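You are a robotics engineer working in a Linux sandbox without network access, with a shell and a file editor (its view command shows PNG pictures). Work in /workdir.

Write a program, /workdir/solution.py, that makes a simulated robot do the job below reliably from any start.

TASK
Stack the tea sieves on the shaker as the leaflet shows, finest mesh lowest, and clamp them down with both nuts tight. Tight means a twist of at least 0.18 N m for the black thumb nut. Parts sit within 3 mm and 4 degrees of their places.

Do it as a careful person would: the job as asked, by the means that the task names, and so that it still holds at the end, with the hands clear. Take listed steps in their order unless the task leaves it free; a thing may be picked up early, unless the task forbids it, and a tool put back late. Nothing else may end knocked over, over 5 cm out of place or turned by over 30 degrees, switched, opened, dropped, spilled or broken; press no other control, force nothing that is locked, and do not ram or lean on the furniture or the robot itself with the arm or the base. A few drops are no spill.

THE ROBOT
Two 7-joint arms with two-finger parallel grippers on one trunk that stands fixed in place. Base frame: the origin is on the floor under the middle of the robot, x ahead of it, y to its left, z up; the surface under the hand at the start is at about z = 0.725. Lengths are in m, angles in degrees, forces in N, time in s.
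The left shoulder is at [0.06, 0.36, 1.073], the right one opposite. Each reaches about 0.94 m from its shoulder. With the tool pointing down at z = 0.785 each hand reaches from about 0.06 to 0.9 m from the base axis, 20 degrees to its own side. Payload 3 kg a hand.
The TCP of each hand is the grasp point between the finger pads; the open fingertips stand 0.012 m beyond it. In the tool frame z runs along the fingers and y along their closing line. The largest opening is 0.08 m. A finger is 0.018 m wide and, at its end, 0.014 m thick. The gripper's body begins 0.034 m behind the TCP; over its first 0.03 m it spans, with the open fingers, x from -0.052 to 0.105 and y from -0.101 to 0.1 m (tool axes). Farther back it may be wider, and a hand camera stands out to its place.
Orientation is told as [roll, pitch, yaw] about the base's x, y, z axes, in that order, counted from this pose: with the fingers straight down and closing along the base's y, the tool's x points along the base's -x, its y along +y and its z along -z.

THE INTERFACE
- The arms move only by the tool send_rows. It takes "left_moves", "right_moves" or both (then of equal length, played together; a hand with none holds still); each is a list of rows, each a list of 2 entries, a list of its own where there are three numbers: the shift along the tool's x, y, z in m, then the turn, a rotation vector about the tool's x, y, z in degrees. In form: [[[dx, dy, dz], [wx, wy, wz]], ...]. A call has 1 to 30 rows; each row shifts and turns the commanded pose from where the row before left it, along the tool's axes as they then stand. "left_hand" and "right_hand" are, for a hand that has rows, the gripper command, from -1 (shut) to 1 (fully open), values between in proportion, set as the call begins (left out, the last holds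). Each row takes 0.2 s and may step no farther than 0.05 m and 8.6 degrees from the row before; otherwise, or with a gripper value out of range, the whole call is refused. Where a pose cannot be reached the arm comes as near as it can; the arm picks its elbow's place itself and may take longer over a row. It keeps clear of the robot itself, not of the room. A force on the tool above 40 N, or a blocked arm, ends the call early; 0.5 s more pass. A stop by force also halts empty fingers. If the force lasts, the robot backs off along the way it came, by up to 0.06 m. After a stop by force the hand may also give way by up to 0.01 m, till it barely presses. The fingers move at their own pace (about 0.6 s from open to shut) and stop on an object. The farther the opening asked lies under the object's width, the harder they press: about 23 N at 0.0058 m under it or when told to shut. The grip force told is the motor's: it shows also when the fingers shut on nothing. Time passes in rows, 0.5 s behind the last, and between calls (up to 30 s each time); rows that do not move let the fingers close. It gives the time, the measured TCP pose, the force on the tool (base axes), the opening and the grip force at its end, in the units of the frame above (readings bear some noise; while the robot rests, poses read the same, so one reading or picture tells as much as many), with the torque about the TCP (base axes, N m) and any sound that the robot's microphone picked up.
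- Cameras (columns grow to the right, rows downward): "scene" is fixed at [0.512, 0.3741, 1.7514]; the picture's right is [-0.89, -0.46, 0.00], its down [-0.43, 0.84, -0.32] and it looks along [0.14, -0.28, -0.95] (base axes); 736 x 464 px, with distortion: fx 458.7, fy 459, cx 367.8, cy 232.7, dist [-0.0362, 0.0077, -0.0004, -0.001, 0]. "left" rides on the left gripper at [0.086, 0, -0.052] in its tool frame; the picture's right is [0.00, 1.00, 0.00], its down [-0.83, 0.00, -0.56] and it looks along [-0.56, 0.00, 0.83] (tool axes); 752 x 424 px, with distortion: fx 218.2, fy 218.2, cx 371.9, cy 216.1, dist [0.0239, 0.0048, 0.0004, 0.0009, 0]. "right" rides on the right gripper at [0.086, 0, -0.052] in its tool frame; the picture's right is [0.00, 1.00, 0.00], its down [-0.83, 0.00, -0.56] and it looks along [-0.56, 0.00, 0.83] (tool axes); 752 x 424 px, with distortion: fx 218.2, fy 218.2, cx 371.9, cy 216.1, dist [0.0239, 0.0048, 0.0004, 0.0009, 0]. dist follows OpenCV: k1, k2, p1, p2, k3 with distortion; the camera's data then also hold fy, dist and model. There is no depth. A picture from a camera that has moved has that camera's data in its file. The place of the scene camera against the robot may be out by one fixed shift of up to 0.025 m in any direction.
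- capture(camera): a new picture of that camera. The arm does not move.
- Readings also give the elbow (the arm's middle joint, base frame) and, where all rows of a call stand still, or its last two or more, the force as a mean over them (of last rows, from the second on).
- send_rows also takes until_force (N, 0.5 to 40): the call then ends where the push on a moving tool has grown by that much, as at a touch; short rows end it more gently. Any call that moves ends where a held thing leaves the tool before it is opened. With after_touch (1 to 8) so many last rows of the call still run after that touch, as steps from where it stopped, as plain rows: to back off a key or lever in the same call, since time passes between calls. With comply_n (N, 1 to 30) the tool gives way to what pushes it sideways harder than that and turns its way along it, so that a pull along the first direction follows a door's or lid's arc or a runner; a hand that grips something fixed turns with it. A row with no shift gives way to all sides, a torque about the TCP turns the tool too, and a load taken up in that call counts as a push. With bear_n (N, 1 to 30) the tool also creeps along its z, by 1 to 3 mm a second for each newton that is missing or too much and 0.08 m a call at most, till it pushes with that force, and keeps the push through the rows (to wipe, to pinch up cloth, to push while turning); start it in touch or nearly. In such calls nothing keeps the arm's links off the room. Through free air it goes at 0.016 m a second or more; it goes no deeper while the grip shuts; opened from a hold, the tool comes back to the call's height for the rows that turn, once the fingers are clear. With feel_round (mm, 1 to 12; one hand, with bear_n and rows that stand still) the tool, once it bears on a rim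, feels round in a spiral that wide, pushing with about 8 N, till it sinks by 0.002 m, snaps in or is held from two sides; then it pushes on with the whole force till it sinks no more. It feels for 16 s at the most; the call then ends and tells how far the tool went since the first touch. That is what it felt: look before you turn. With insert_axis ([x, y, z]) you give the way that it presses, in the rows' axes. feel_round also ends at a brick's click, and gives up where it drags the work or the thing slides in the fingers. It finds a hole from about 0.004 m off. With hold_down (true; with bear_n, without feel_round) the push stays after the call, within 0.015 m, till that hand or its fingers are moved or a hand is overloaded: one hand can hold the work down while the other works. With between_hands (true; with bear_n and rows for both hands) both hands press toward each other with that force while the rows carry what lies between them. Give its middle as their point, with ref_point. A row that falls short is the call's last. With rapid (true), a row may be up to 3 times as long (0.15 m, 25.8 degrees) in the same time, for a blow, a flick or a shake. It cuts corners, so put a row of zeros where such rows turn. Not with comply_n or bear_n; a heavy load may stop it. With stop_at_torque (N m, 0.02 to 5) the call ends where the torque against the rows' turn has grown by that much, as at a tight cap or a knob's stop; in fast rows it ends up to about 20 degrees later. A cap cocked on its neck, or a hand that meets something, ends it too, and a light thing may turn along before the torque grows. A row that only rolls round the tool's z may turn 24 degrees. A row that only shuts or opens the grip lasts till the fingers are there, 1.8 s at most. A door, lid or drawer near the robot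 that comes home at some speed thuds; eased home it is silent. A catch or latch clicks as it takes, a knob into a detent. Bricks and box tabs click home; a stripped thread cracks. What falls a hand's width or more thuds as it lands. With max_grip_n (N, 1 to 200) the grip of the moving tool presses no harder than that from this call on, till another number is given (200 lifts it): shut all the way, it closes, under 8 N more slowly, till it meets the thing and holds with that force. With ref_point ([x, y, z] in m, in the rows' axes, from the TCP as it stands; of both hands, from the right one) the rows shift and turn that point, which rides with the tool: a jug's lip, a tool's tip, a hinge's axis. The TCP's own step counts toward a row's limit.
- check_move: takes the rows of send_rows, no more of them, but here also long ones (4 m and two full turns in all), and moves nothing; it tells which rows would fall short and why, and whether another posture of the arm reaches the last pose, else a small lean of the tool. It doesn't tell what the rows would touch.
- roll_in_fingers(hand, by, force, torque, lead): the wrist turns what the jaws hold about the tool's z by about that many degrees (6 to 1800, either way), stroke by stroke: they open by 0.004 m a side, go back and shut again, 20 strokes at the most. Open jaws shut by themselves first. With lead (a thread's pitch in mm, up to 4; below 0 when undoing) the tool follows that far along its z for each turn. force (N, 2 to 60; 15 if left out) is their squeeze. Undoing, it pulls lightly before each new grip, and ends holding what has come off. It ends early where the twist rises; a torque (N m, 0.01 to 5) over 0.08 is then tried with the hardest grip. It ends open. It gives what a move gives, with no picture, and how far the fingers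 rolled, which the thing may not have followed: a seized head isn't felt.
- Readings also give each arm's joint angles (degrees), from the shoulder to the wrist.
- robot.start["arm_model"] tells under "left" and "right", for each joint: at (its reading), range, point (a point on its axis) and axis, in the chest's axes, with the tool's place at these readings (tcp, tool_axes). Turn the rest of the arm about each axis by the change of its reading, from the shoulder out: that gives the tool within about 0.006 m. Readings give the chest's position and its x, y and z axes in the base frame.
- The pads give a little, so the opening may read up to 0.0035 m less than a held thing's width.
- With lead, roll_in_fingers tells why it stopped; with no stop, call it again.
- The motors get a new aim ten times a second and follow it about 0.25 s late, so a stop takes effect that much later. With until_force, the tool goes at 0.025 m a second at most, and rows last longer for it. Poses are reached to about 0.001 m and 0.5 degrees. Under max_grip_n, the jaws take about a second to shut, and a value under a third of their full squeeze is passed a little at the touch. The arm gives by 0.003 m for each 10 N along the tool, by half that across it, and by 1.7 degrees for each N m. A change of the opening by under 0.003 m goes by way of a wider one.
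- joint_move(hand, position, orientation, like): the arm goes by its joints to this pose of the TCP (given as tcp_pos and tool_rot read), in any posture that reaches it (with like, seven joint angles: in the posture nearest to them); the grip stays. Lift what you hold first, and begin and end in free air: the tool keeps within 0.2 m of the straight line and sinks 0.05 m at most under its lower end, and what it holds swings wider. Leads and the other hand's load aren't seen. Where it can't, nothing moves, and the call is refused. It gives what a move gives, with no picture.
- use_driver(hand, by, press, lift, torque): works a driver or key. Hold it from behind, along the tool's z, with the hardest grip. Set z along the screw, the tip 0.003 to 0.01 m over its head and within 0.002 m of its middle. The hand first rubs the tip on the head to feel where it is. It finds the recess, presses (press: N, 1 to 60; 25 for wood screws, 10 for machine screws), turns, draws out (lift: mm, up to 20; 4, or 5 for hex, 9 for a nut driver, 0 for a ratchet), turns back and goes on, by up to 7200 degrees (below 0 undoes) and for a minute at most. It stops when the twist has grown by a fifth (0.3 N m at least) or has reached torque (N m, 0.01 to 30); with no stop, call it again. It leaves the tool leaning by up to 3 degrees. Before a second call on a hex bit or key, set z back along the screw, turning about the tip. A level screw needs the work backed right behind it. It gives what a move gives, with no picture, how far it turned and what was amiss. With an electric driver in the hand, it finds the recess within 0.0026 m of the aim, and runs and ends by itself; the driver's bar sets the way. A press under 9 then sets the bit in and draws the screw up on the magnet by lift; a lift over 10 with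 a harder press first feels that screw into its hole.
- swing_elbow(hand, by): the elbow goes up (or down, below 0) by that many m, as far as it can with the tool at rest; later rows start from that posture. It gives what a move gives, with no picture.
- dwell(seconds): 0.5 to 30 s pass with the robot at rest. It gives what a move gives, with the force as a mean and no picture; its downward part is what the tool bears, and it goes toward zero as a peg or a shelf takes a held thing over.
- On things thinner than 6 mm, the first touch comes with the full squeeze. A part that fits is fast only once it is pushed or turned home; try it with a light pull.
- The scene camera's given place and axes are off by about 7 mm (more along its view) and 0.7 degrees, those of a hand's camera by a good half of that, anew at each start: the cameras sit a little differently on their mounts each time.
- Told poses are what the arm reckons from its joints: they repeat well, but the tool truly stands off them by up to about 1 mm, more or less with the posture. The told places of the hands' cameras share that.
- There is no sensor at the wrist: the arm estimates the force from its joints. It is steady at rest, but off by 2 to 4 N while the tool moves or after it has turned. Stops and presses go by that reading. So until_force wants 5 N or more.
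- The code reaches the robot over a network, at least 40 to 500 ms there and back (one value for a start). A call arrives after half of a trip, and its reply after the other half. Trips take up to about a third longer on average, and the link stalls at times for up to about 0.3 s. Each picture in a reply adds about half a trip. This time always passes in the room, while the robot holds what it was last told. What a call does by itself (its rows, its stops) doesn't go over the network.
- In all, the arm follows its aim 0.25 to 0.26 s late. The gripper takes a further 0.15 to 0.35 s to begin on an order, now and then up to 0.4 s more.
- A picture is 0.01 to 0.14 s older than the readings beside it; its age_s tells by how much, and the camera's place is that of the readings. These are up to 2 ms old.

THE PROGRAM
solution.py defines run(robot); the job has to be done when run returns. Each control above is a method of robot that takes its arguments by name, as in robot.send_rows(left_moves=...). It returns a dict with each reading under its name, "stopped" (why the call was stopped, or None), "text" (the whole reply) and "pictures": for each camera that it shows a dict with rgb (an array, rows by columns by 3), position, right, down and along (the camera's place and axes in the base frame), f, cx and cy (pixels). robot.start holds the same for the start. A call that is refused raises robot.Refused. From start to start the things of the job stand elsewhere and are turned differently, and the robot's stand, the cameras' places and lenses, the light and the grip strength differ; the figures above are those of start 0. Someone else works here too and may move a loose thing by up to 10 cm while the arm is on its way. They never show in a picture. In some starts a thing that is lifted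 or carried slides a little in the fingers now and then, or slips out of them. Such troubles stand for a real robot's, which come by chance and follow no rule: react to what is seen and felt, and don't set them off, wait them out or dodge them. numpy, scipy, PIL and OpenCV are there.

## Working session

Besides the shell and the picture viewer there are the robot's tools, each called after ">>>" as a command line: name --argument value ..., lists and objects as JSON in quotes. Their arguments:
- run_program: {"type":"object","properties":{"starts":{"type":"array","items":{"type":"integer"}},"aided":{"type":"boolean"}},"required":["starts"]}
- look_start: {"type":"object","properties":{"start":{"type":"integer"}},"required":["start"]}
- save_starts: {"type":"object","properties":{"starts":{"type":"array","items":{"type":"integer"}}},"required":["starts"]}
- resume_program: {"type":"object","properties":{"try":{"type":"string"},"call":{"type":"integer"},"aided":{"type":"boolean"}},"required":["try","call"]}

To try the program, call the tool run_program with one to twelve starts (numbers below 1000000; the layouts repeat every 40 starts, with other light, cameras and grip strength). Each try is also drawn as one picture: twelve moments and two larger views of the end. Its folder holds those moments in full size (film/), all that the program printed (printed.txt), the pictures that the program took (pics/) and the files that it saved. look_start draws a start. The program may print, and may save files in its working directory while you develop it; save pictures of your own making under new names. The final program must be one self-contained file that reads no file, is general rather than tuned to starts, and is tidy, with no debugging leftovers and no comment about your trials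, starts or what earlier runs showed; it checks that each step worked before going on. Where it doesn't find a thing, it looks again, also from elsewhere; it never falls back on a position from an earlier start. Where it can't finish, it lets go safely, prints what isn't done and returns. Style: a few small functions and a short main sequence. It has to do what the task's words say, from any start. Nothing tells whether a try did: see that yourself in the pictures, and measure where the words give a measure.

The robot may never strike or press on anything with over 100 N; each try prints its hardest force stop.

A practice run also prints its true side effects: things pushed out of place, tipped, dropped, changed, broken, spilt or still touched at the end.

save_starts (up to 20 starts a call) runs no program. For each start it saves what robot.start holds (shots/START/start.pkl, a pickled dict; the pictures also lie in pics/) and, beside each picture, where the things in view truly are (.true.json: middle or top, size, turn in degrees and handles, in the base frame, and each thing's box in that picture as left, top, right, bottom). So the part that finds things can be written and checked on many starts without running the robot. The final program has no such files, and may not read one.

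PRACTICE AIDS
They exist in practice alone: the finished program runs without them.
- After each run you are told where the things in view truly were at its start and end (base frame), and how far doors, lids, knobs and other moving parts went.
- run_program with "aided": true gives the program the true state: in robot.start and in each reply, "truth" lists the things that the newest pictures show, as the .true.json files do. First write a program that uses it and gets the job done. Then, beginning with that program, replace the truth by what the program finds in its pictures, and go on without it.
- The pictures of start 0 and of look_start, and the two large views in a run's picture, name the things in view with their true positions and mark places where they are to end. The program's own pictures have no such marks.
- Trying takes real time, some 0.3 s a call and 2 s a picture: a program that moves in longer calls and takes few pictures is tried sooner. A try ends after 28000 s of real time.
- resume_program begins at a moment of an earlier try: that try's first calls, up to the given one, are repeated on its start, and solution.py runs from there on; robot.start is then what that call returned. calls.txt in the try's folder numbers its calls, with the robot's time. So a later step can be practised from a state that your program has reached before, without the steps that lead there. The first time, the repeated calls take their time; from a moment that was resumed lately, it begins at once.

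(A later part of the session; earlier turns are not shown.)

```bash
cd /workdir; ./build.sh; cat src/a_geom.py src/b_world.py src/c_arm.py
```

```text
"""Stacks the tea sieves on the shaker and clamps them down with the bar and both thumb nuts."""
from collections import namedtuple
from contextlib import suppress
from dataclasses import dataclass, field, replace
from itertools import product
from operator import itemgetter

import cv2
import numpy as np
from scipy.ndimage import maximum_filter
from scipy.spatial.transform import Rotation

# ---------------------------------------------------------------- the kit (m)

TABLE_Z, BOARD_Z, BASE_Z, ROD_TOP = 0.724, 0.732, 0.768, 0.974
ROD_Y, ROD_R = 0.076, 0.0036
BOARD_CENTRE, BOARD_HALF = np.array([-0.05, 0.0]), np.array([0.15, 0.368])
SIEVE_STEP, PITCH, THREAD_RUN = 0.030, 0.00125, 0.0078
UP = np.array([0.0, 0.0, 1.0])


class Trouble(Exception):
    """A step did not work out."""


# ---------------------------------------------------------------- poses

def unit(v):
    return v / np.maximum(np.linalg.norm(v, axis=-1, keepdims=True), 1e-12)


def dot(a, b):
    return (a * b).sum(-1, keepdims=True)


def pose(position=(0, 0, 0), turn=(0, 0, 0)):
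    """4x4 poses from positions and rotation vectors (degrees), broadcast together."""
    position, turn = np.broadcast_arrays(np.asarray(position, float), np.asarray(turn, float))
    out = np.zeros(position.shape[:-1] + (4, 4))
    out[..., :3, :3] = Rotation.from_rotvec(np.radians(turn.reshape(-1, 3))).as_matrix().reshape(out.shape[:-2] + (3, 3))
    out[..., :3, 3], out[..., 3, 3] = position, 1
    return out


def spun(degrees, axis=UP):
    return pose(turn=np.multiply.outer(degrees, axis))


def inverse(poses):
    return np.linalg.inv(poses)


def apply(poses, points):
    return points @ np.swapaxes(poses[..., :3, :3], -1, -2) + poses[..., None, :3, 3]


def turn_of(poses):
    return np.degrees(Rotation.from_matrix(poses[..., :3, :3]).as_rotvec())


def tilt_of(poses):
    return np.degrees(np.arccos(np.clip(poses[..., 2, 2], -1, 1)))


def moved(poses, shift):
    return pose(shift) @ poses


def swing(a, b):
    """The shortest rotation vector that turns direction a into direction b."""
    return unit(np.cross(a, b)) * np.degrees(np.arccos(np.clip(a @ b, -1, 1)))


DOWN = spun(180, (0, 1, 0))


# ---------------------------------------------------------------- the parts and the room

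# The edges that a thing shows. Circles are (x, y, z, radius, side), walls (x, y, foot, top, radius), lines their two ends.
Shape = namedtuple("Shape", "circles walls lines", defaults=((), (), ()))
NEAR, ALL, FAR = 1, 0, -1


def rectangle(x, y, z):
    corners = [(x, y, z), (-x, y, z), (-x, -y, z), (x, -y, z)]
    return list(zip(corners, corners[1:] + corners[:1]))


SHAKER_SHAPE = Shape([(0, 0, 0.005, 0.0558, FAR), (0, 0, 0, 0.0558, NEAR), (0, 0, 0.005, 0.0495, NEAR), (0, 0, 0, 0.0495, FAR)]
                     + [(0, y, ROD_TOP - BASE_Z, 0.003, ALL) for y in (ROD_Y, -ROD_Y)],
                     [(0, y, 0.01, ROD_TOP - BASE_Z, ROD_R) for y in (ROD_Y, -ROD_Y)], rectangle(0.0703, 0.10, -0.0033))
LEAFLET_SHAPE = Shape(lines=[(a[::-1], b[::-1]) for a, b in rectangle(0.16, 0.21, -0.003)])
SIEVE_SHAPE = Shape([(0, 0, 0.038, 0.0533, ALL), (0, 0, 0.037, 0.049, ALL), (0, 0, 0.0078, 0.0533, NEAR)], [(0, 0, 0.008, 0.038, 0.0533)])
LID_SHAPE = Shape([(0, 0, 0.011, 0.0529, FAR), (0, 0, 0.0096, 0.0527, NEAR), (0, 0, 0.0287, 0.0198, ALL), (0, 0, 0.011, 0.0198, NEAR)],
                  [(0, 0, 0.012, 0.028, 0.0198)])
BAR_SHAPE = Shape([(x, 0, 0.01, 0.0049, ALL) for x in (ROD_Y, -ROD_Y)], (), rectangle(0.092, 0.014, 0.01) + rectangle(0.092, 0.014, 0)
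                  + [(a, a[:2] + (0.01,)) for a, _ in rectangle(0.092, 0.014, 0)])
NUT_SHAPE = Shape([(0, 0, 0.016, 0.0152, ALL), (0, 0, 0.006, 0.0159, ALL), (0, 0, 0.016, 0.004, ALL), (0, 0, 0, 0.004, ALL),
                   (0, 0, 0, 0.0075, ALL)], [(0, 0, 0.006, 0.015, 0.016)])
HUES = {"blue": 215, "green": 123, "yellow": 48, "red": 4}


def all_ways(*angles):
    """Tilts by these angles about y and about x, either way."""
    return tuple((angle * x, angle * y) for angle in angles for x, y in ((0, 1), (0, -1), (1, 0), (-1, 0)))


@dataclass(frozen=True)
class Kind:
    """A sort of part. Its frame lies at the middle of its foot; solids are (height of the centre, half sizes or radius and half height)."""
    shape: Shape
    solids: tuple
    patch: tuple
    holds: tuple
    leans: tuple
    width: tuple
    opening: float
    lead_in: float
    tilts: tuple = all_ways(6)
    is_round: bool = True


SIEVE = Kind(SIEVE_SHAPE, solids=((0.019, (0.053, 0.019)),), patch=(0.051, 0, 0.027), holds=((0, 0.051, 0.024), (0, -0.051, 0.024)),
             leans=(0, 10, 20, 30), width=(0.001, 0.009), opening=0.024, lead_in=0.008)
LID = Kind(LID_SHAPE, solids=((0.0055, (0.053, 0.0055)), (0.02, (0.02, 0.009))), patch=(0.012, 0, 0.028), holds=((0, 0, 0.020),),
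           leans=(0, 10, 20, 30), width=(0.034, 0.044), opening=0.056, lead_in=0.008)
BAR = Kind(BAR_SHAPE, solids=((0.005, (0.092, 0.014, 0.005)),), patch=(0.009, 0, 0.01),
           holds=((0, 0, 0.009), (0.025, 0, 0.009), (-0.025, 0, 0.009)),
           leans=(0, 10, 20, 30), width=(0.023, 0.032), opening=0.038, lead_in=0.027, tilts=all_ways(6)[:2], is_round=False)
NUT = Kind(NUT_SHAPE, solids=((0.011, (0.0155, 0.005)), (0.003, (0.0075, 0.003))), patch=(0.009, 0, 0.013), holds=((0, 0, 0.012),),
           leans=(0, 10, 15, 20, 25, 30, 35, 40, 45), width=(0.026, 0.035), opening=0.043, lead_in=0.010,
           tilts=all_ways(28))
NUT_BACK, OVER = replace(NUT, holds=((0, 0, 0.0085),), leans=(0, 10, 20)), pose((0, 0, 0.016), (180, 0, 0))
ON_EDGE = tuple(90 * spun(np.arange(0, 360, 45))[:, :2, 0])


@dataclass(eq=False)
class Part:
    """A part, its seat in the shaker's frame, and where it was last seen."""
    name: str
    kind: Kind
    colour: str
    seat: np.ndarray
    pose: np.ndarray = None
    lost: bool = True
    seated: bool = False
    turned: float = 0.0
    tight: bool = False

    @property
    def sunk(self):
        """How far a nut has gone down its thread."""
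        return min(self.turned * PITCH / 360, THREAD_RUN)

    @property
    def place(self):
        return moved(self.seat, -UP * self.sunk)


def kit():
    """The parts in the leaflet's order: the pan, then the sieves from the finest mesh up, the lid, the bar and the nuts."""
    parts = [Part("pan", SIEVE, "steel", np.eye(4))]
    parts += [Part(f"{colour} sieve", SIEVE, colour, pose((0, 0, i * SIEVE_STEP))) for i, colour in enumerate(HUES, 1)]
    parts += [Part("lid", LID, "black", pose((0, 0, 0.150))), Part("clamp bar", BAR, "steel", pose((0, 0, 0.179), (0, 0, 90)))]
    return parts + [Part(f"{side} nut", NUT, "black", pose((0, y, 0.196))) for side, y in (("left", ROD_Y), ("right", -ROD_Y))]


def aligned(kind, goal, at):
    """The goal, turned about its axis as far as the part's shape allows to match the part's pose."""
    offset = inverse(goal) @ at
    yaw = np.degrees(np.arctan2(offset[1, 0] - offset[0, 1], offset[0, 0] + offset[1, 1]))
    return goal @ spun(yaw if kind.is_round else 180 * round(yaw / 180))


def solids_of(kind, at):
    return [(at @ pose((0, 0, z)), np.array(half)) for z, half in kind.solids]


def room_round(shaker):
    """The table and the board, then what stands round them, as boxes."""
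    boxes = [((0, 0, TABLE_Z - 0.5), (2, 2, 0.5)), ((*BOARD_CENTRE, TABLE_Z), (*BOARD_HALF, BOARD_Z - TABLE_Z)),
             ((-0.03, -0.56, TABLE_Z), (0.19, 0.145, 0.04)), ((0.35, -0.58, TABLE_Z), (0.18, 0.16, 0.18)),
             ((0.1, 0.84, 1), (0.3, 0.2, 1))]
    return [(pose(shaker[:3, 3] * (1, 1, 0) + centre), np.array(half)) for centre, half in boxes]


def shaker_solids(shaker):
    rig = [((0, 0, -0.0195), (0.07, 0.10, 0.0165)), ((0, 0, -0.0015), (0.056, 0.0015))]
    rig += [((0, y, 0.103), (ROD_R, 0.103)) for y in (ROD_Y, -ROD_Y)]
    return [(shaker @ pose(centre), np.array(half)) for centre, half in rig]


def distance(solids, points):
    """The signed distance from each point to the nearest solid."""
    best = np.full(points.shape[:-1], np.inf, np.float32)
    points = points.astype(np.float32)
    for at, half in solids:
        x, y, z = np.moveaxis((points - at[:3, 3].astype(np.float32)) @ at[:3, :3].astype(np.float32), -1, 0)
        over = [np.abs(c) - np.float32(h) for c, h in zip((x, y, z) if len(half) == 3 else (np.hypot(x, y), z), half)]
        outside = np.sqrt(sum(np.maximum(o, 0) ** 2 for o in over))
        best = np.minimum(best, outside + np.minimum(np.maximum.reduce(over), 0))
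    return best


def balls_of(kind):
    """Balls (x, y, z, radius) that fill the rim of a part."""
    z, (size, *_, radius) = kind.solids[0]
    if not kind.is_round:
        return np.array([(x, y, z, radius) for x in np.linspace(-0.087, 0.087, 19) for y in (-0.009, 0.009)])
    angles = np.arange(0, 2 * np.pi, radius / size * 0.7)
    return np.array([((size - radius) * np.cos(a), (size - radius) * np.sin(a), z, radius) for a in angles])


def gaps(solids, poses, balls):
    return (distance(solids, apply(poses, balls[:, :3])) - balls[:, 3]).min(-1)


# ---------------------------------------------------------------- the arms

UPPER_ARM, FOREARM, FOREARM_BEND = 0.3266, 0.3928, 0.2116
MOUNT = np.array([[0, -0.8273, -0.5618, 0.086], [1, 0, 0, 0], [0, -0.5618, 0.8273, -0.052], [0, 0, 0, 1]])
FOREARM_BALLS = np.array([(0, 0, 0.052), (0, 0.04, 0.054), (0, 0.078, 0.054), (0.05, 0.092, 0.036), (0.09, 0.088, 0.035),
                          (0.13, 0.08, 0.036), (0.17, 0.05, 0.048), (0.22, 0, 0.06), (0.28, 0, 0.06)])
Posture = namedtuple("Posture", "elbow wrist fore inward roll room")


def hand_balls(sign):
    """Balls that cover the gripper's body, its camera and the wrist, in the tool frame."""
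    body = [(0, y, -h, r) for h, r in ((0.055, 0.023), (0.082, 0.031)) for y in np.linspace(r - 0.103, 0.103 - r, 9)]
    body += [(x, y, -0.043, 0.009) for x in (-0.011, 0.011) for y in (-0.093, 0.093)]
    camera = [(x, 0, -0.065, 0.024) for x in (-0.034, 0.05, 0.091)] + [(-0.043, 0, -0.044, 0.009)]
    wrist = [(0, 0, -h, 0.047) for h in (0.13, 0.17, 0.21, 0.25, 0.28)] + [(0, sign * 0.06, -0.13, 0.036)]
    return np.array(body + camera + wrist)


def finger_balls(opening):
    """Balls that cover the fingers, in the tool frame."""
    back = ((0.004, 0.008), (0.010, 0.008), (0.013, 0), (0.016, -0.007), (0.019, -0.014), (0.022, -0.021), (0.022, -0.03))
    half = np.array([(x, opening / 2 + y, z, 0.004) for x in (-0.005, 0.005) for y, z in back]
                    + [(x, opening / 2 + y, 0.011, 0.001) for x in (-0.008, 0.008) for y in (0.001, 0.013)])
    return np.vstack([half, half * (1, -1, 1, 1)])


class Arm:
    """One arm: its readings, a model of its links with the elbow up, and its plain moves."""

    def __init__(self, robot, side):
        self.robot, self.side = robot, side
        self.sign = 1 if side == "left" else -1
        self.shoulder = np.array([0.06, 0.36 * self.sign, 1.073])
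        self.camera_fix = np.eye(4)
        self.load = self.in_hand = None
        self.take(robot.start)

    def take(self, reply):
        self.reply = reply
        self.pose = pose(self.read("tcp_pos")) @ DOWN
        self.pose[:3, :3] = Rotation.from_euler("xyz", self.read("tool_rot"), degrees=True).as_matrix() @ DOWN[:3, :3]
        self.opening, self.roll = float(self.read("opening")), float(self.read("joint angles")[6])
        return reply

    def read(self, name):
        return np.array(self.reply[f"{self.side}_{name}"])

    def posture(self, poses):
        """Where the links lie at these tool poses, the wrist's roll, and the room to the joints' limits (below 0: out of reach)."""
        tcp, axis = poses[..., :3, 3], poses[..., :3, 2]
        fore = outward = unit((tcp - self.shoulder) * (1, 1, 0))
        for _ in range(4):
            lead = fore + 0.15 * outward
            offset = unit(lead - dot(lead, axis) * axis)
            wrist = tcp - 0.207 * axis - 0.088 * offset
            span = np.linalg.norm(wrist - self.shoulder, axis=-1, keepdims=True)
            along = (wrist - self.shoulder) / span
            above = unit(UP - dot(UP, along) * along)
            angle = np.arccos(np.clip((FOREARM ** 2 + span ** 2 - UPPER_ARM ** 2) / (2 * FOREARM * span), -1, 1))
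            fore = np.cos(angle + FOREARM_BEND) * along - np.sin(angle + FOREARM_BEND) * above
        roll = self.sign * np.degrees(np.arctan2(-dot(offset, poses[..., :3, 1]), -dot(offset, poses[..., :3, 0])))[..., 0]
        roll = (roll + 225) % 360 - 225
        room = np.minimum.reduce([0.708 - span[..., 0], span[..., 0] - 0.235, (144 - np.abs(roll + 45)) / 500,
                                  (dot(fore, offset)[..., 0] + 0.02) / 4])
        elbow = wrist - FOREARM * (np.cos(angle) * along - np.sin(angle) * above)
        return Posture(elbow, wrist, fore, self.sign * np.cross(axis, offset), roll, room)

    def clearance(self, solids, poses):
        """The smallest gap between the solids and the hand, wrist or forearm."""
        arm = self.posture(poses)
        links = arm.wrist[..., None, :] + FOREARM_BALLS[:, :2] @ np.stack([-arm.fore, arm.inward], -2)
        return np.minimum((distance(solids, links) - FOREARM_BALLS[:, 2]).min(-1) - 0.012,
                          gaps(solids, poses, hand_balls(self.sign)) - 0.003)

    def line(self, start, goal, step=0.035, turn=8.0, roll=None):
        """Poses along a straight move; the wrist rolls the way that its joint allows."""
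        tip = swing(start[:3, 2], goal[:3, 2])
        spin = turn_of(inverse(pose(turn=tip) @ start) @ goal)[2]
        roll = self.posture(start).roll if roll is None else roll
        spin += 360 * np.round((self.sign * (roll - self.posture(goal).roll) - spin) / 360)
        shift = goal[:3, 3] - start[:3, 3]
        count = int(max(np.linalg.norm(shift) / step, np.hypot(np.linalg.norm(tip), spin) / turn)) + 1
        share = np.arange(1, count + 1) / count
        poses = spun(share, tip) @ start @ spun(share * spin)
        poses[:, :3, 3] = start[:3, 3] + np.outer(share, shift)
        return poses

    def play(self, poses, opening=None, start=None, **options):
        """Runs through the poses, counted from start or from where the tool is; returns why it was stopped, or None."""
        steps = inverse(np.concatenate([[self.pose if start is None else start], poses[:-1]])) @ poses
        rows = [[step[:3, 3].tolist(), turn.tolist()] for step, turn in zip(steps, turn_of(steps))]
        if opening is not None:
            options[f"{self.side}_hand"] = opening / 0.04 - 1
        for first in range(0, len(rows), 30):
            if self.take(self.robot.send_rows(**{f"{self.side}_moves": rows[first:first + 30]}, **options))["stopped"]:
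                break
        if self.load and ("left the tool" in str(self.reply["stopped"]) or self.opening < self.load.kind.width[0]):
            self.load.pose, self.load.lost, self.load = self.pose @ self.in_hand, True, None
            raise Trouble("it slipped out of the fingers")
        return self.reply["stopped"]

    def slide(self, goal, step=0.02, **options):
        return self.play(self.line(self.pose, goal, step), **options)

    def settle(self, goal):
        """Goes to the goal, and once more if friction left the tool off it."""
        self.slide(goal)
        if np.linalg.norm(goal[:3, 3] - self.pose[:3, 3]) > 0.0007:
            self.slide(goal)

    def is_at(self, goal):
        return np.linalg.norm(goal[:3, 3] - self.pose[:3, 3]) < 0.006 and np.linalg.norm(turn_of(inverse(goal) @ self.pose)) < 3

    def grip(self, opening, **options):
        self.play(np.array([self.pose]), opening, **options)

    def rest(self):
        self.take(self.robot.dwell(seconds=0.5))

    def press(self, **options):
        """Bears straight down on what is under the tool."""
        self.play(np.array([self.pose] * 3), bear_n=8, insert_axis=(-UP @ self.pose[:3, :3]).tolist(), **options)

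    def is_wound(self):
        """Whether the shoulder or the forearm has come round to the far side of its range."""
        return np.abs(self.read("joint angles")[[0, 2, 4]]).max() > 90

    def unwind(self, goal):
        """Rises into free air, leaning whichever way lets it, and goes on by the joints to the goal, in a posture like the first."""
        for tilt in ((0, 0), *all_ways(40)) * 2:
            if self.pose[2, 3] < 1.13:
                self.slide(moved(self.pose @ pose(turn=(*tilt, 0)), UP * (1.16 - self.pose[2, 3])), until_force=15)
        turn = Rotation.from_matrix((goal @ DOWN)[:3, :3]).as_euler("xyz", degrees=True)
        with suppress(self.robot.Refused):
            if self.pose[2, 3] > 1.08:
                self.take(self.robot.joint_move(hand=self.side, position=goal[:3, 3].tolist(), orientation=turn.tolist(),
                                                like=list(self.robot.start[f"{self.side}_joint angles"])))

    def raise_elbow(self):
        if np.linalg.norm(self.read("elbow") - self.posture(self.pose).elbow) > 0.05:
            self.take(self.robot.swing_elbow(hand=self.side, by=0.3))
```

```bash
cd /workdir; cat src/d_plan.py src/e_view.py
```

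```text
# ---------------------------------------------------------------- planning

APPROACH = 0.035
HOVER = 0.025
SAFE_GAP = 0.012
EASES = [(rise, roll) for rise in (0, 0.003) for roll in (0, -10, 10)] + [(0.0065, 0)]


@dataclass
class Plan:
    """One carry or shove: the tool's pose at the part, the part's and the tool's at the goal, and how far the hold is raised."""
    cost: float
    arm: Arm
    pick: np.ndarray
    goal: np.ndarray
    place: np.ndarray
    opening: float
    rise: float = 0.0


@dataclass
class Cell:
    """What is known of the workplace; balked holds the tool poses that were tried and not reached."""
    robot: object
    arms: list
    parts: list = field(default_factory=kit)
    room: list = field(default_factory=list)
    shaker: np.ndarray = None
    leaflet: np.ndarray = None
    balked: list = field(default_factory=list)

    def things(self, without=None, stacked=False, shaker=None):
        """The shaker, the leaflet and the parts as solids; with stacked, as they will be once the sieves and the lid are on."""
        shaker = self.shaker if shaker is None else shaker
        solids = shaker_solids(shaker) + [(self.leaflet, np.array([0.003, 0.21, 0.16]))] * (self.leaflet is not None)
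        for part in self.parts:
            if part is not without and not part.lost:
                solids += solids_of(part.kind, shaker @ part.place if part.seated or stacked and part.kind in (SIEVE, LID) else part.pose)
        return solids

    def solids(self, without=None, stacked=False):
        """Everything to keep clear of; while a part is lost, that takes in a layer all over the table."""
        layer = [(pose(TABLE_Z * UP), np.array([2, 2, 0.07]))] * any(part.lost for part in self.parts)
        return self.room + layer + self.things(without, stacked)

    def other(self, arm):
        return self.arms[1 - self.arms.index(arm)]


def holds_of(kind, rise=0.0, roll=0.0):
    """Tool poses in the part's frame: a row for each hold and lean, a column for each turn of the part."""
    holds = []
    for point in kind.holds:
        for lean in sorted({*kind.leans, *(-a for a in kind.leans)}):
            raised = np.add(point, UP * (rise + 0.005 * abs(np.sin(np.radians(lean)))))
            holds.append(pose(raised, (roll, 0, 0)) @ spun(lean, (0, 1, 0)) @ DOWN @ pose((0, 0, -0.005)))
    return spun(np.arange(0, 360, 10 if kind.is_round else 180)) @ np.array(holds)[:, None]


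def backed_off(tools, by):
    """The tool drawn back, as nearly upward as the fingers allow."""
    closing = tools[..., :3, 1]
    return moved(tools, unit(UP - dot(UP, closing) * closing) * by)


def pose_costs(cell, arm, solids, tools, opening, approach):
    """How awkward each tool pose is, with the way down to it; infinite where it is out of reach or touches something."""
    way = np.stack([tools, backed_off(tools, approach)], -3)
    room = arm.posture(way).room.min(-1)
    costs = np.full(room.shape, np.inf)
    way, spare = way[room > 0], room[room > 0]
    gap = arm.clearance(solids, way).min(-1)
    tips = gaps(solids, way, finger_balls(opening)).min(-1)
    cost = (np.interp(gap, (-0.005, 0, 0.025), (3.8, 1.5, 0)) + np.interp(tips, (-0.0005, 0.0015, 0.005), (2, 0.5, 0))
            + np.interp(spare, (0, 0.01, 0.035), (1.2, 0.6, 0)) + (180 - tilt_of(way[:, 0])) / 40)
    for balked in cell.balked:
        cost += 3 * (np.abs(way[:, 0] - balked) * (1, 1, 1, 10) < 0.3).all((1, 2))
    costs[room > 0] = np.where((gap > -0.005) & (tips > -0.0005), cost, np.inf)
    return costs


def plans_for(cell, solids, kind, start, goal, rise=0.0, roll=0.0):
    """Ways to carry a part from start to goal in one hand, the least awkward first."""
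    at_start, at_goal, plans = start @ holds_of(kind, rise, roll), goal @ holds_of(kind, rise), []
    for arm in cell.arms:
        picks = pose_costs(cell, arm, solids, at_start, kind.opening, APPROACH)
        for row in np.flatnonzero(np.isfinite(picks).any(1)):
            places = pose_costs(cell, arm, solids, at_goal[row], kind.opening, kind.lead_in + HOVER)
            first, last = arm.posture(at_start[row]).roll[:, None], arm.posture(at_goal[row]).roll
            total = picks[row][:, None] + places + np.abs(first - last) / 1500 + (np.abs(first + 45) + np.abs(last + 45)) / 2000
            i, j = np.unravel_index(total.argmin(), total.shape)
            off_centre = abs((inverse(start) @ at_start[row, 0])[0, 3]) * (not kind.is_round)
            cost = total[i, j] + 20 * off_centre + 100 * rise + abs(roll) / 20 - 0.2 * arm.sign * (start[1, 3] + goal[1, 3])
            if np.isfinite(cost):
                plans.append(Plan(cost, arm, at_start[row, i], goal, at_goal[row, j], kind.opening, rise))
    return sorted(plans, key=lambda plan: plan.cost)


def first_routed(cell, part, plans):
    """The first plan for which there is also a way to the part and on to the goal."""
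    for plan in plans[:12]:
        arm, lifted = plan.arm, backed_off(plan.pick, APPROACH)
        hover = moved(plan.place, UP * (part.kind.lead_in + HOVER))
        load = np.vstack([finger_balls(part.kind.width[1]), load_balls(part.kind, inverse(plan.place) @ plan.goal)])
        if (route(cell, arm, cell.solids(part), parked(arm), lifted, finger_balls(part.kind.opening))
                and route(cell, arm, cell.solids(part), lifted, hover, load)):
            return plan
    return None


def plans_to_seat(cell, part, start):
    return plans_for(cell, cell.solids(part, stacked=part.kind in (BAR, NUT)), part.kind, start, cell.shaker @ part.seat)


def lies_free(cell, part, spots, margin):
    """At which of these poses the part lies wholly on the board, this far from all else."""
    balls = balls_of(part.kind)
    extent = np.abs(apply(spots, balls[:, :3])[..., :2] - cell.shaker[:2, 3] - BOARD_CENTRE) + balls[:, 3:]
    return (extent < BOARD_HALF - margin / 2).all((1, 2)) & (gaps(cell.room[2:] + cell.things(part), spots, balls) > margin)


def free_spots(cell, part):
    """Flat places on the board with room round them, the handiest first."""
    grid = np.mgrid[-0.124:0.13:0.02, -0.32:0.33:0.04].reshape(2, -1).T + cell.shaker[:2, 3] + BOARD_CENTRE
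    turns = spun([90] if part.kind.is_round else [90, 45, 0, 135])
    spots = (pose(np.c_[grid, np.full(len(grid), BOARD_Z)])[:, None] @ turns).reshape(-1, 4, 4)
    spots = spots[lies_free(cell, part, spots, 0.015)]
    from_front = np.linalg.norm(spots[:, :2, 3] - cell.shaker[:2, 3] - (-0.17, 0), axis=1)
    return spots[np.argsort(from_front + 0.5 * np.linalg.norm(spots[:, :2, 3] - part.pose[:2, 3], axis=1))]


def relay_plan(cell, part):
    """A way to lay the part on a free spot from which it can go to its seat, or None."""
    solids, spots = cell.solids(part), []
    for spot in free_spots(cell, part)[:80]:
        spots += [(onward.cost + 0.03 * len(spots), spot) for onward in plans_to_seat(cell, part, spot)[:1]]
        if len(spots) == 10:
            break
    spots = [spot for _, spot in sorted(spots, key=lambda entry: entry[0])]
    eases = [(plan.cost, ease) for ease in EASES for plan in plans_for(cell, solids, part.kind, part.pose, part.pose, *ease)[:1]]
    for _, ease in sorted(eases) + [(0, ease) for ease in EASES]:
        for spot in spots[:4]:
            plan = first_routed(cell, part, plans_for(cell, solids, part.kind, part.pose, spot, *ease))
            if plan:
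                return plan
    return None


def shoving_holds(kind, heading):
    """Tool poses and their opening for shoving a part along the heading's x: shut behind it, or gripping the bar's front end."""
    leaning = (spun([90, -90])[:, None] @ spun([0, 15, -15, 30, -30], (0, 1, 0)) @ DOWN).reshape(-1, 4, 4)
    yield heading @ pose((-kind.solids[0][1][0] - 0.024, 0, 0.016)) @ leaning, 0
    if kind is BAR:
        yield heading @ pose((0.055, 0, 0)) @ holds_of(BAR).reshape(-1, 4, 4), BAR.opening


def shove_plan(cell, part):
    """A straight shove along the board to where the part is easier to lift, or None; the bar goes only lengthwise."""
    kind, solids, plans = part.kind, cell.solids(part), []
    flat = pose((*part.pose[:2, 3], BOARD_Z), np.degrees(np.arctan2(part.pose[1, 0], part.pose[0, 0])) * UP)
    for heading, length in product(flat @ spun(np.arange(0, 360, 45 if kind.is_round else 180)), (0.04, 0.08, 0.12, 0.16)):
        steps = np.outer(np.linspace(0, length, 9), heading[:3, 0])
        goal = moved(flat, steps[-1])
        if lies_free(cell, part, moved(flat, steps[1:]), -0.002).all():
            for lift, arm, (tools, opening) in product(plans_for(cell, solids, kind, goal, goal)[:1], cell.arms, shoving_holds(kind, heading)):
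                paths = moved(tools, steps[:, None] * (1 if opening else 1 + 0.01 / length))
                costs = pose_costs(cell, arm, solids, paths, opening, APPROACH).max(0)
                path = paths[:, costs.argmin()]
                plans.append(Plan(costs.min() + lift.cost + 5 * length, arm, path[0], goal, path[-1], opening))
    return min((plan for plan in plans if np.isfinite(plan.cost)), key=lambda plan: plan.cost, default=None)


def turn_over_plan(cell, nut):
    """A way to lift an upturned nut by its back, or None."""
    base = nut.pose @ OVER
    return next(iter(plans_for(cell, cell.solids(nut), NUT_BACK, base, base)), None)


def parked(arm):
    return pose((0.34, 0.45 * arm.sign, 1.22), (0, 0, -45 * arm.sign)) @ DOWN


def load_balls(kind, in_hand):
    balls = balls_of(kind)
    return np.c_[apply(in_hand, balls[:, :3]), balls[:, 3]]


def route(cell, arm, solids, start, goal, balls, roll=None):
    """Stops for a way from start to goal that keeps the arm and the balls in its hand clear, as low as may be; or None."""
    def gap(poses):
        return np.minimum(arm.clearance(solids, poses), gaps(solids, poses, balls))

    def is_free(a, b, margin):
        key = a.tobytes(), b.tobytes()
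        if key not in known:
            way = arm.line(a, b, 0.012, 4, roll if a is start else None)
            known[key] = arm.posture(way).room.min() > least_room and gap(way).min() > margin
        return known[key]

    ends, known = np.array([start, goal]), {}
    margins, least_room = np.minimum(gap(ends), SAFE_GAP) - 0.005, min(arm.posture(ends).room.min(), 0) - 0.004
    front, beside, corner = cell.shaker[:2, 3] + [(-0.17, 0), (-0.17, 0.15 * arm.sign), (-0.12, 0.18 * np.sign((start - cell.shaker)[1, 3]))]
    detours = [(0, []), (0.1, [front]), (0.1, [beside]), (0.13, [corner, front]), (0.4, [arm.shoulder[:2] + (0.42, 0)])]
    exits = [[(by, moved(end, by * way)) for way in (UP, -end[:3, 2])[:1 + (end[2, 2] > -0.98)]
              for by in np.arange(0.04, 1.16 - end[2, 3], 0.04)] for end in (start, goal)]
    options = [(up + down + extra, first, vias, last)
               for up, first in [(0, start)] + exits[0] for down, last in [(0, goal)] + exits[1] for extra, vias in detours]
    for _, first, vias, last in sorted(options, key=lambda option: option[0]):
        middle = [first] + [moved(like, np.r_[via - like[:2, 3], 0]) for via, like in zip(vias, (first, last)[-len(vias):])] + [last]
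        if ((first is start or is_free(start, first, margins[0])) and (last is goal or is_free(last, goal, margins[1]))
                and all(is_free(a, b, SAFE_GAP) for a, b in zip(middle, middle[1:]))):
            return middle[first is start:] + [goal] * (last is not goal)
    return None


def viewpoint(cell, arm, target, reach, yaw):
    """A free tool pose from which the camera sees the target from this far, turned about as asked; or None."""
    yaws = np.arange(-180, 180, 15)
    tools = spun(yaws)[:, None] @ spun(np.arange(-40, 41, 10), (0, 1, 0)) @ DOWN
    sight = tools[..., :3, :3] @ (-0.47, 0, 0.883)
    tools[..., :3, 3] = target - sight * reach - tools[..., :3, :3] @ MOUNT[:3, 3]
    solids = cell.solids()
    costs = pose_costs(cell, arm, solids, tools, arm.opening, 0.01) + np.abs((yaws[:, None] - yaw + 180) % 360 - 180) / 60
    costs += 3 * (distance(solids, target - sight[..., None, :] * np.arange(0.05, reach, 0.01)[:, None]).min(-1) < 0.01)
    costs[np.minimum(arm.clearance(solids, tools), gaps(solids, tools, finger_balls(arm.opening))) < 0.02] = np.inf
    return tools.reshape(-1, 4, 4)[costs.argmin()] if np.isfinite(costs.min()) else None


def stroke_plan(cell, nut):
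    """The best stroke for turning a nut down its rod: the arm, the tool's first pose in the nut's frame, and the sweep."""
    holds, best = holds_of(NUT)[:, ::-1], (-np.inf, None, None, 0)
    for arm in cell.arms:
        tools = moved(cell.shaker @ nut.seat @ holds, -0.007 * UP)
        costs, rolls = pose_costs(cell, arm, cell.solids(nut), tools, NUT.opening, APPROACH), arm.posture(tools).roll
        for row, first in zip(*np.nonzero(costs < 2.2)):
            cost, roll = np.roll(costs[row], -first), np.roll(rolls[row], -first)
            count = np.argmin(np.r_[(cost < 2.2) & (np.abs(np.diff(roll, prepend=roll[0])) < 40), False])
            if count > 8 and np.log(count) - cost[:count].mean() > best[0]:
                best = (np.log(count) - cost[:count].mean(), arm, holds[row, first], 10 * (count - 1))
    if best[1] is None:
        raise Trouble("no hand has room to turn it")
    return best[1:]


# ---------------------------------------------------------------- pictures, and fitting shapes to their edges

def sample(image, pixels):
    return cv2.remap(image, pixels.astype(np.float32), None, cv2.INTER_LINEAR)


def slopes_of(image, blur):
    """The change of each colour along the columns and along the rows."""
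    image = cv2.GaussianBlur(image, (0, 0), blur)
    return [cv2.Sobel(image, cv2.CV_32F, dx, 1 - dx, ksize=1, scale=0.5) for dx in (1, 0)]


def hidden(solids, eye, points):
    """Which points a solid hides from the eye."""
    out = np.zeros(len(points), bool)
    for at, half in solids:
        local, size = inverse(at), half - 0.0007
        start = apply(local, eye[None])[0]
        way = apply(local, points) - start + 1e-9
        if len(half) == 3:
            middle, spread = -start / way, size / np.abs(way)
        else:
            square = (way[:, :2] ** 2).sum(1)
            nearest = -way[:, :2] @ start[:2] / square
            chord = np.sqrt(np.maximum(nearest ** 2 - (start[:2] @ start[:2] - size[0] ** 2) / square, 0))
            middle, spread = np.c_[nearest, -start[2] / way[:, 2]], np.c_[chord, size[1] / np.abs(way[:, 2])]
        out |= np.maximum((middle - spread).max(1), 0) < np.minimum((middle + spread).min(1), 1)
    return out


def outline(shape, eye, spacing):
    """Points on a shape's edges as seen from the eye, and the edges' directions there."""
    points, ways, lines = [], [], list(shape.lines)
    for *centre, radius, side in shape.circles:
        turns = spun(np.linspace(0, 360, int(2 * np.pi * radius / spacing) + 10, endpoint=False))
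        rim = centre + radius * turns[:, :3, 0]
        keep = side * dot(turns[:, :3, 0], eye - rim)[:, 0] >= 0
        points.append(rim[keep])
        ways.append(turns[keep, :3, 1])
    for x, y, foot, top, radius in shape.walls:
        off = eye[:2] - (x, y)
        for sign in (1, -1) * bool(np.hypot(*off) > radius):
            angle = np.arctan2(off[1], off[0]) + sign * np.arccos(radius / np.hypot(*off))
            lines.append([(x + radius * np.cos(angle), y + radius * np.sin(angle), z) for z in (foot, top)])
    for a, b in np.array(lines):
        count = int(np.linalg.norm(b - a) / spacing) + 1
        points.append(a + np.outer((np.arange(count) + 0.5) / count, b - a))
        ways.append(np.tile(unit(b - a), (count, 1)))
    return np.vstack(points), np.vstack(ways)


class View:
    """A picture from a hand's camera, taken at rest."""

    def __init__(self, arm):
        arm.rest()
        self.arm, self.tool, self.opening = arm, arm.pose, arm.opening
        self.picture = arm.robot.capture(camera=arm.side)["pictures"][arm.side]
        self.told = np.eye(4)
        self.told[:3] = np.transpose([self.picture[key] for key in ("right", "down", "along", "position")])
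        self.image = np.sqrt(np.float32(self.picture["rgb"] / np.percentile(self.picture["rgb"], 90) + 0.05))
        self.slopes = slopes_of(self.image, 0.7)

    @property
    def camera(self):
        return self.told @ self.arm.camera_fix

    def pixels(self, points, camera):
        """Where the points show in the picture; the camera's pose is given in the points' frame."""
        seen, lens = apply(inverse(camera), points), self.picture
        x, y = np.moveaxis(np.clip(seen[..., :2] / np.maximum(seen[..., 2:], 1e-4), -3, 3), -1, 0)
        k1, k2, p1, p2, k3 = lens.get("dist", np.zeros(5))
        r2 = x * x + y * y
        gain = 1 + r2 * (k1 + r2 * (k2 + r2 * k3))
        return np.stack([lens["f"] * (x * gain + 2 * p1 * x * y + p2 * (r2 + 2 * x * x)) + lens["cx"] - 0.5,
                         lens.get("fy", lens["f"]) * (y * gain + 2 * p2 * x * y + p1 * (r2 + 2 * y * y)) + lens["cy"] - 0.5], -1)

    def shows(self, points, solids=()):
        """Which points lie in the picture, clear of the hand and the solids."""
        pixels = self.pixels(points, self.camera)
        hand = [(self.tool @ pose((0, 0, -0.06)), np.array([0.022, 0.11, 0.027]))]
        for sign in (1, -1):
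            finger = self.tool @ pose((0, sign * self.opening / 2, 0))
            hand += [(finger @ pose((0, sign * 0.0075, 0)), np.array([0.011, 0.0085, 0.014])),
                     (finger @ pose((0, sign * 0.018, -0.02), (sign * 25, 0, 0)), np.array([0.013, 0.011, 0.024]))]
        inside = ((pixels > 3) & (pixels < np.array(self.image.shape[1::-1]) - 4)).all(1)
        return inside & ~hidden([*hand, *solids], self.camera[:3, 3], points)

    def edges_across(self, pixels, normals, offsets):
        """The strength, up to 1, of the edges that cross each normal at these offsets."""
        spots = pixels[:, None] + offsets[:, None] * normals[:, None]
        along = normals[:, None, ::-1] * (1, -1)
        gx, gy = (sum(sample(slope, spots + k * along) for k in (-1.5, 0, 1.5)) / 3 for slope in self.slopes)
        nx, ny = normals.T[:, :, None, None]
        across, aslant = np.linalg.norm(gx * nx + gy * ny, axis=2), np.linalg.norm(gx * ny - gy * nx, axis=2)
        peaks = (across == maximum_filter(across, (1, 7))) * np.maximum(across - 1.5 * aslant - 0.004, 0)
        return peaks / (peaks + 0.015)


def measure(views, shapes, solids, placing, params, spread):
    """For the visible edge points: how far each moves across its edge for each parameter's spread, and the edges round it."""
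    rates, profiles = [], []
    for view in views:
        cameras = np.array([placing(view, p) for p in np.vstack([params, params + 0.01 * np.diag(spread)])])
        at = view.camera @ inverse(cameras[0])
        points, ways = [], []
        for offset, shape in shapes:
            eye = apply(inverse(offset), cameras[:1, :3, 3])[0]
            rim, way = outline(shape, eye, np.linalg.norm(eye) / 50)
            points.append(apply(offset, rim))
            ways.append(way @ offset[:3, :3].T)
        points, ways = np.vstack(points), np.vstack(ways)
        keep = view.shows(apply(at, points), solids(at))
        if keep.any():
            pixels = view.pixels(points[keep], cameras)
            normals = unit(view.pixels(points[keep] + 1e-4 * ways[keep], cameras[0]) - pixels[0])[:, ::-1] * (1, -1)
            rates.append(100 * ((pixels[1:] - pixels[0]) * normals).sum(-1).T)
            profiles.append(view.edges_across(pixels[0], normals, OFFSETS))
    return (np.vstack(rates), np.vstack(profiles)) if rates else (np.zeros((0, len(spread))), np.zeros((0, len(OFFSETS))))


OFFSETS = np.arange(-40, 40.1, 1 / 3)


def widest_fit(rates, profiles, start, blur):
    """The step, in spreads, that brings the most edge points onto edges; found by evolution."""
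    support = cv2.dilate(profiles, np.ones((1, 3)))
    support = np.minimum(cv2.GaussianBlur(support, (0, 1), 3 * blur) * 2.5 * blur, 1)
    rows = np.arange(len(rates))[:, None]

    def merit(steps):
        columns = np.clip(np.rint(3 * rates @ steps.T).astype(int) + len(OFFSETS) // 2, 0, len(OFFSETS) - 1)
        return support[rows, columns].mean(0) - 0.008 * ((steps + start) ** 2).sum(1)

    random = np.random.default_rng(0)
    steps = random.normal(size=(200, len(start))) * np.linspace(0, 1.3, 200)[:, None]
    merits = merit(steps)
    for _ in range(45):
        lead, a, b = steps[random.choice(np.argsort(merits)[-50:], 200)], random.permutation(steps), random.permutation(steps)
        trials = lead + random.uniform(0.1, 0.8, (200, 1)) * (a - b)
        gains = np.maximum(merit(trials) - merits, 0)
        steps, merits = np.where(gains[:, None] > 0, trials, steps), merits + gains
    return steps[merits.argmax()]


def nearest_fit(rates, profiles, start):
    """The step, in spreads, that lays the edge points on the edges next to them, and the share that find one."""
    step, near = np.zeros(len(start)), np.abs(OFFSETS) < 8
    for blur in np.geomspace(1.6, 0.6, 10):
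        weights = profiles[:, near] * np.exp(-0.5 * ((OFFSETS[near] - (rates @ step)[:, None]) / blur) ** 2)
        found = weights.sum(1)
        pull = (rates.T * np.minimum(found, 1)) * min(1, 60 / len(rates)) / 0.5 ** 2
        step = np.linalg.solve(pull @ rates + np.eye(len(step)), pull @ (weights @ OFFSETS[near] / (found + 1e-9)) - start)
    close = np.exp(-0.5 * (OFFSETS[near] - (rates @ step)[:, None]) ** 2)
    return step, (profiles[:, near] * close).max(1).sum() / (len(rates) + 5)


def fit(views, shapes, solids, placing, spread, fewest=12):
    """Parameters, each about as large as its spread, that lay the shapes on the pictures' edges; and how well they do.

    placing(view, parameters) is the camera's pose in the shapes' frame; solids(pose of that frame) may hide edges.
    """
    spread, scaled, support = np.array(spread, float), np.zeros(len(spread)), 0
    for blur in (2.0, 1.2, None, None):
        rates, profiles = measure(views, shapes, solids, placing, scaled * spread, spread)
        if len(rates) < fewest:
            return scaled * spread, 0
        step, support = (widest_fit(rates, profiles, scaled, blur), 0) if blur else nearest_fit(rates, profiles, scaled)
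        scaled += step
    return scaled * spread, support
```

```bash
cd /workdir; cat src/f_see.py
```

```text
# ---------------------------------------------------------------- finding things

GRID = 0.002
BORNE_OUT = 0.3
BY_SUPPORT = itemgetter(0)


def nudged(at, params, pivot=0.0):
    """The pose shifted along its own axes, and turned about a point this far up its z."""
    return at @ pose(pivot * UP + params[:3], params[3:6]) @ pose(-pivot * UP)


def slid(at, params):
    """The pose shifted and turned in the level."""
    return pose(at[:3, 3] + (params[0], params[1], 0), params[2] * UP) @ pose(-at[:3, 3]) @ at


def plan_of(view, points):
    """The picture laid out on a level grid of points: its edges' doubled directions, and where it tells anything."""
    flat = points.reshape(-1, 3)
    gx, gy = slopes_of(sample(view.image, view.pixels(points, view.camera)), 0.8)
    seen = view.shows(flat) & (unit(view.camera[:3, 3] - flat)[:, 2] > 0.5)
    seen = cv2.erode(seen.reshape(points.shape[:2]).astype(np.float32), np.ones((3, 3)))
    xx, yy, xy = (gx * gx).sum(2), (gy * gy).sum(2), (gx * gy).sum(2)
    return np.dstack([xx - yy, 2 * xy, xx + yy + 0.03 ** 2]) * (seen / (xx + yy + 0.03 ** 2))[..., None]


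def candidates(views, shape, foot, level, corner, size, turns, count):
    """The likeliest places of a shape that stands at this height, by those of its edges that lie at this level."""
    x, y = np.meshgrid(*(np.arange(low, low + extent, GRID) for low, extent in zip(corner, size)))
    plan = sum(plan_of(view, np.dstack([x, y, np.full(x.shape, foot + level)])) for view in views)
    plan = cv2.GaussianBlur(plan[..., :2] / (plan[..., 2:] + 0.3), (0, 0), 1.0)
    points, ways = outline(shape, 5 * UP, GRID)
    keep, scores = (np.abs(points[:, 2] - level) < 0.006) & (ways[:, 2] == 0), []
    for turn in spun(turns):
        columns, rows = np.rint(apply(turn, points[keep])[:, :2] / GRID).astype(int).T + 65
        dx, dy = apply(turn, ways[keep])[:, :2].T
        kernel = np.zeros((131, 131, 2), np.float32)
        np.add.at(kernel, (rows, columns), np.c_[dy * dy - dx * dx, -2 * dx * dy])
        scores.append(sum(cv2.filter2D(plan[..., i].copy(), -1, kernel[..., i], borderType=cv2.BORDER_CONSTANT) for i in (0, 1)))
    best, which = np.max(scores, 0), np.argmax(scores, 0)
    peaks = np.argwhere(best == maximum_filter(best, 15))
    peaks = peaks[np.argsort(-best[tuple(peaks.T)])[:count]]
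    return [pose((x[i, j], y[i, j], foot), UP * turns[which[i, j]]) for i, j in peaks]


def find_shaker(views):
    """The bare shaker's pose, from the picture that shows it best, or None."""
    def fitted(view, guess):
        params, support = fit([view], [(np.eye(4), SHAKER_SHAPE)], shaker_solids,
                              lambda view, p: inverse(slid(guess, p)) @ view.camera, (0.008, 0.008, 4))
        return support, slid(guess, params)

    fits = [fitted(view, guess) for view in views
            for guess in candidates([view], SHAKER_SHAPE, BASE_Z, 0.002, (0.2, -0.6), (0.9, 1.3), np.arange(-40, 41, 8), 2)]
    support, at = max(fits, key=BY_SUPPORT)
    return at if support > BORNE_OUT else None


def calibrate(cell, arm, views):
    """Finds how the arm's camera sits on its mount, and the shaker's place, from pictures of the bare shaker."""
    for _ in range(2):
        params, support = fit(views, [(np.eye(4), SHAKER_SHAPE)], shaker_solids,
                              lambda view, p: inverse(slid(cell.shaker, p[6:])) @ view.camera @ pose(p[:3], p[3:6]),
                              (0.005, 0.005, 0.009, 0.5, 0.5, 0.5, 0.008, 0.008, 1.5))
        arm.camera_fix, cell.shaker = arm.camera_fix @ pose(params[:3], params[3:6]), slid(cell.shaker, params[6:])
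    return support


def track_shaker(cell, part, view):
    """Sets the shaker's place right by a picture from over the part's seat; returns whether that showed enough."""
    if np.linalg.norm((part.pose - cell.shaker @ part.seat)[:2, 3]) > 0.03:
        return False
    under = [other for other in cell.parts if other.seated] if part.kind in (SIEVE, LID) else []
    shapes = [(np.eye(4), SHAKER_SHAPE)] + [(other.place, other.kind.shape) for other in under]
    for shift, turn, enough in ((0.0012, 0.25, 0.45), (0.006, 1.5, 0.55)):
        params, support = fit([view], shapes, lambda at: cell.things(shaker=at),
                              lambda view, p: inverse(nudged(cell.shaker, p, part.seat[2, 3])) @ view.camera,
                              (shift, shift, 0.001, 0.2, 0.2, turn), fewest=70)
        if support > enough:
            cell.shaker = nudged(cell.shaker, params * (1, 1, 0, 0, 0, 1))
            return True
    return False


def find_leaflet(cell, views):
    """The leaflet leans on its stand behind the shaker; where it can't be made out, it is taken to be as near as can be."""
    def stand(offset):
        return pose((*(cell.shaker[:2, 3] + offset), 0.857)) @ spun(35, (0, 1, 0))

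    def fitted(guess):
        params, support = fit(views, [(np.eye(4), LEAFLET_SHAPE)], lambda at: shaker_solids(cell.shaker),
                              lambda view, p: inverse(slid(guess, p)) @ view.camera, (0.025, 0.04, 9))
        return support, slid(guess, params)

    support, at = max((fitted(stand((0.265, aside))) for aside in (-0.06, 0.02, 0.1)), key=BY_SUPPORT)
    return at if support > 0.25 else stand((0.22, 0.02))


def fit_part(cell, part, guess, views, shift, turn):
    """How well the pictures bear out the part within about this shift and turn of the guess, and its pose."""
    kind, others = part.kind, cell.things(part)
    pivot, spread = kind.solids[0][0], (shift, shift, 0.7 * shift, turn if kind.is_round else turn / 4, turn, 0.1 if kind.is_round else 3)
    params, support = fit(views, [(np.eye(4), kind.shape)], lambda at: others + solids_of(kind, at),
                          lambda view, p: inverse(nudged(guess, p, pivot)) @ view.camera, spread)
    return support, nudged(guess, params, pivot)


def best_fit(cell, part, guess, views, shift, tilts):
    """As fit_part, but a poor fit is tried again from these tilts."""
    best = fit_part(cell, part, guess, views, shift, 5)
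    for tilt in tilts:
        if best[0] < 0.62:
            tilted = nudged(guess, (0, 0, 0, *tilt, 0), part.kind.solids[0][0])
            support, at = fit_part(cell, part, tilted, views, shift, min(0.6 * np.abs(tilt).max(), 17))
            best = max(best, (support - 0.03, at), key=BY_SUPPORT)
    return best


def fallen_fit(cell, part, guess, views):
    """As fit_part, however the part is tilted. An upturned nut fits upright nearly as well, but not the other way round."""
    best = (0, guess)
    for tilts in (part.kind.tilts + ON_EDGE * (part.kind is NUT), part.kind.tilts):
        best = max(best, best_fit(cell, part, best[1], views, 0.01, all_ways(15, 32) + tilts), key=BY_SUPPORT)
    if part.kind is NUT:
        support, at = fit_part(cell, part, nudged(best[1], (0, 0, 0, 180, 0, 0), NUT.solids[0][0]), views, 0.004, 10)
        best = max(best, (support + 0.04 * (tilt_of(at) > 150), at), key=BY_SUPPORT)
    return best


def spot(cell, part, guess, views):
    """The part's pose from near pictures, or None if it does not lie about as guessed."""
    support, at = best_fit(cell, part, guess, views, 0.004, part.kind.tilts)
    return at if support > 0.36 else None


def best_views(cell, views, point):
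    """The pictures that show the point from nearest and steepest."""
    seeing = [view for view in views if view.shows(point[None], cell.things())[0]]
    return sorted(seeing, key=lambda view: np.sum((view.camera[:3, 3] - point) ** 2) / (view.camera[2, 3] - point[2]))[:4]


def colour_of(kind, at, views):
    """The name of the colour that a part of this kind shows at this pose."""
    points = apply(at, spun(np.arange(0, 360, 6))[:, :3, :3] @ kind.patch)
    colours = np.vstack([sample(view.image ** 2 - 0.05, view.pixels(points, view.camera)[None])[0, view.shows(points)] for view in views])
    hue, saturation, value = cv2.cvtColor(np.median(colours, 0)[None, None], cv2.COLOR_RGB2HSV)[0, 0] if len(colours) else (0, 0, 1)
    if kind in (LID, NUT) and value < 0.48:
        return "black"
    return min(HUES, key=lambda name: abs((HUES[name] - hue + 180) % 360 - 180)) if saturation > 0.3 else "steel"


def could_lie(cell, kind, at):
    """Whether a part of this kind would rest on something at this pose, and not stick in anything."""
    core, balls = at[:3, 3] + max(kind.solids)[0] * at[:3, 2], balls_of(kind)
    behind = [(cell.leaflet @ pose((0.05, 0, 0)), np.array([0.06, 0.21, 0.16]))]
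    return (distance(cell.things() + behind, core) > -0.002 and gaps(shaker_solids(cell.shaker)[:2], at, balls) > -0.008
            and gaps(cell.room + cell.things(), at, balls) < 0.015)


def sightings(cell, part, views, heights=(0,), ledges=()):
    """The pose and colour of all that the pictures show in the part's shape: this high over the table, or on ledges of the shaker."""
    kind, middle, found = part.kind, cell.shaker[:2, 3], []
    level, turns = kind.shape.circles[0][2], [0] if kind.is_round else np.arange(0, 180, 5)
    guesses = [guess for height in heights
               for guess in candidates(views, kind.shape, BOARD_Z - 0.002 + height, level, middle - (0.34, 0.6), (0.66, 1.28), turns, 8)]
    for ledge in ledges:
        guesses += candidates(views, kind.shape, ledge, level, middle - (0.14, 0.17), (0.28, 0.34), turns, 3)
    for guess in guesses:
        seeing = best_views(cell, views, guess[:3, 3] + level * UP)
        support, at = fit_part(cell, part, guess, seeing, 0.005, 15 if kind is NUT else 7)
        if support > BORNE_OUT and could_lie(cell, kind, at):
            found.append((support, at, colour_of(kind, at, seeing)))
    found.sort(key=BY_SUPPORT, reverse=True)
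    return [(at, colour) for i, (_, at, colour) in enumerate(found)
            if all(np.linalg.norm((at - better)[:3, 3]) > 0.025 or colour != other for _, better, other in found[:i])]


def find_parts(cell, views):
    """Finds those of the parts that the pictures show."""
    for kind in (LID, SIEVE, BAR, NUT):
        wanted = [part for part in cell.parts if part.kind is kind]
        for at, colour in sightings(cell, wanted[0], views):
            part = next((part for part in wanted if part.lost and part.colour == colour), None)
            if part and could_lie(cell, kind, at):
                part.pose, part.lost = at, False
```

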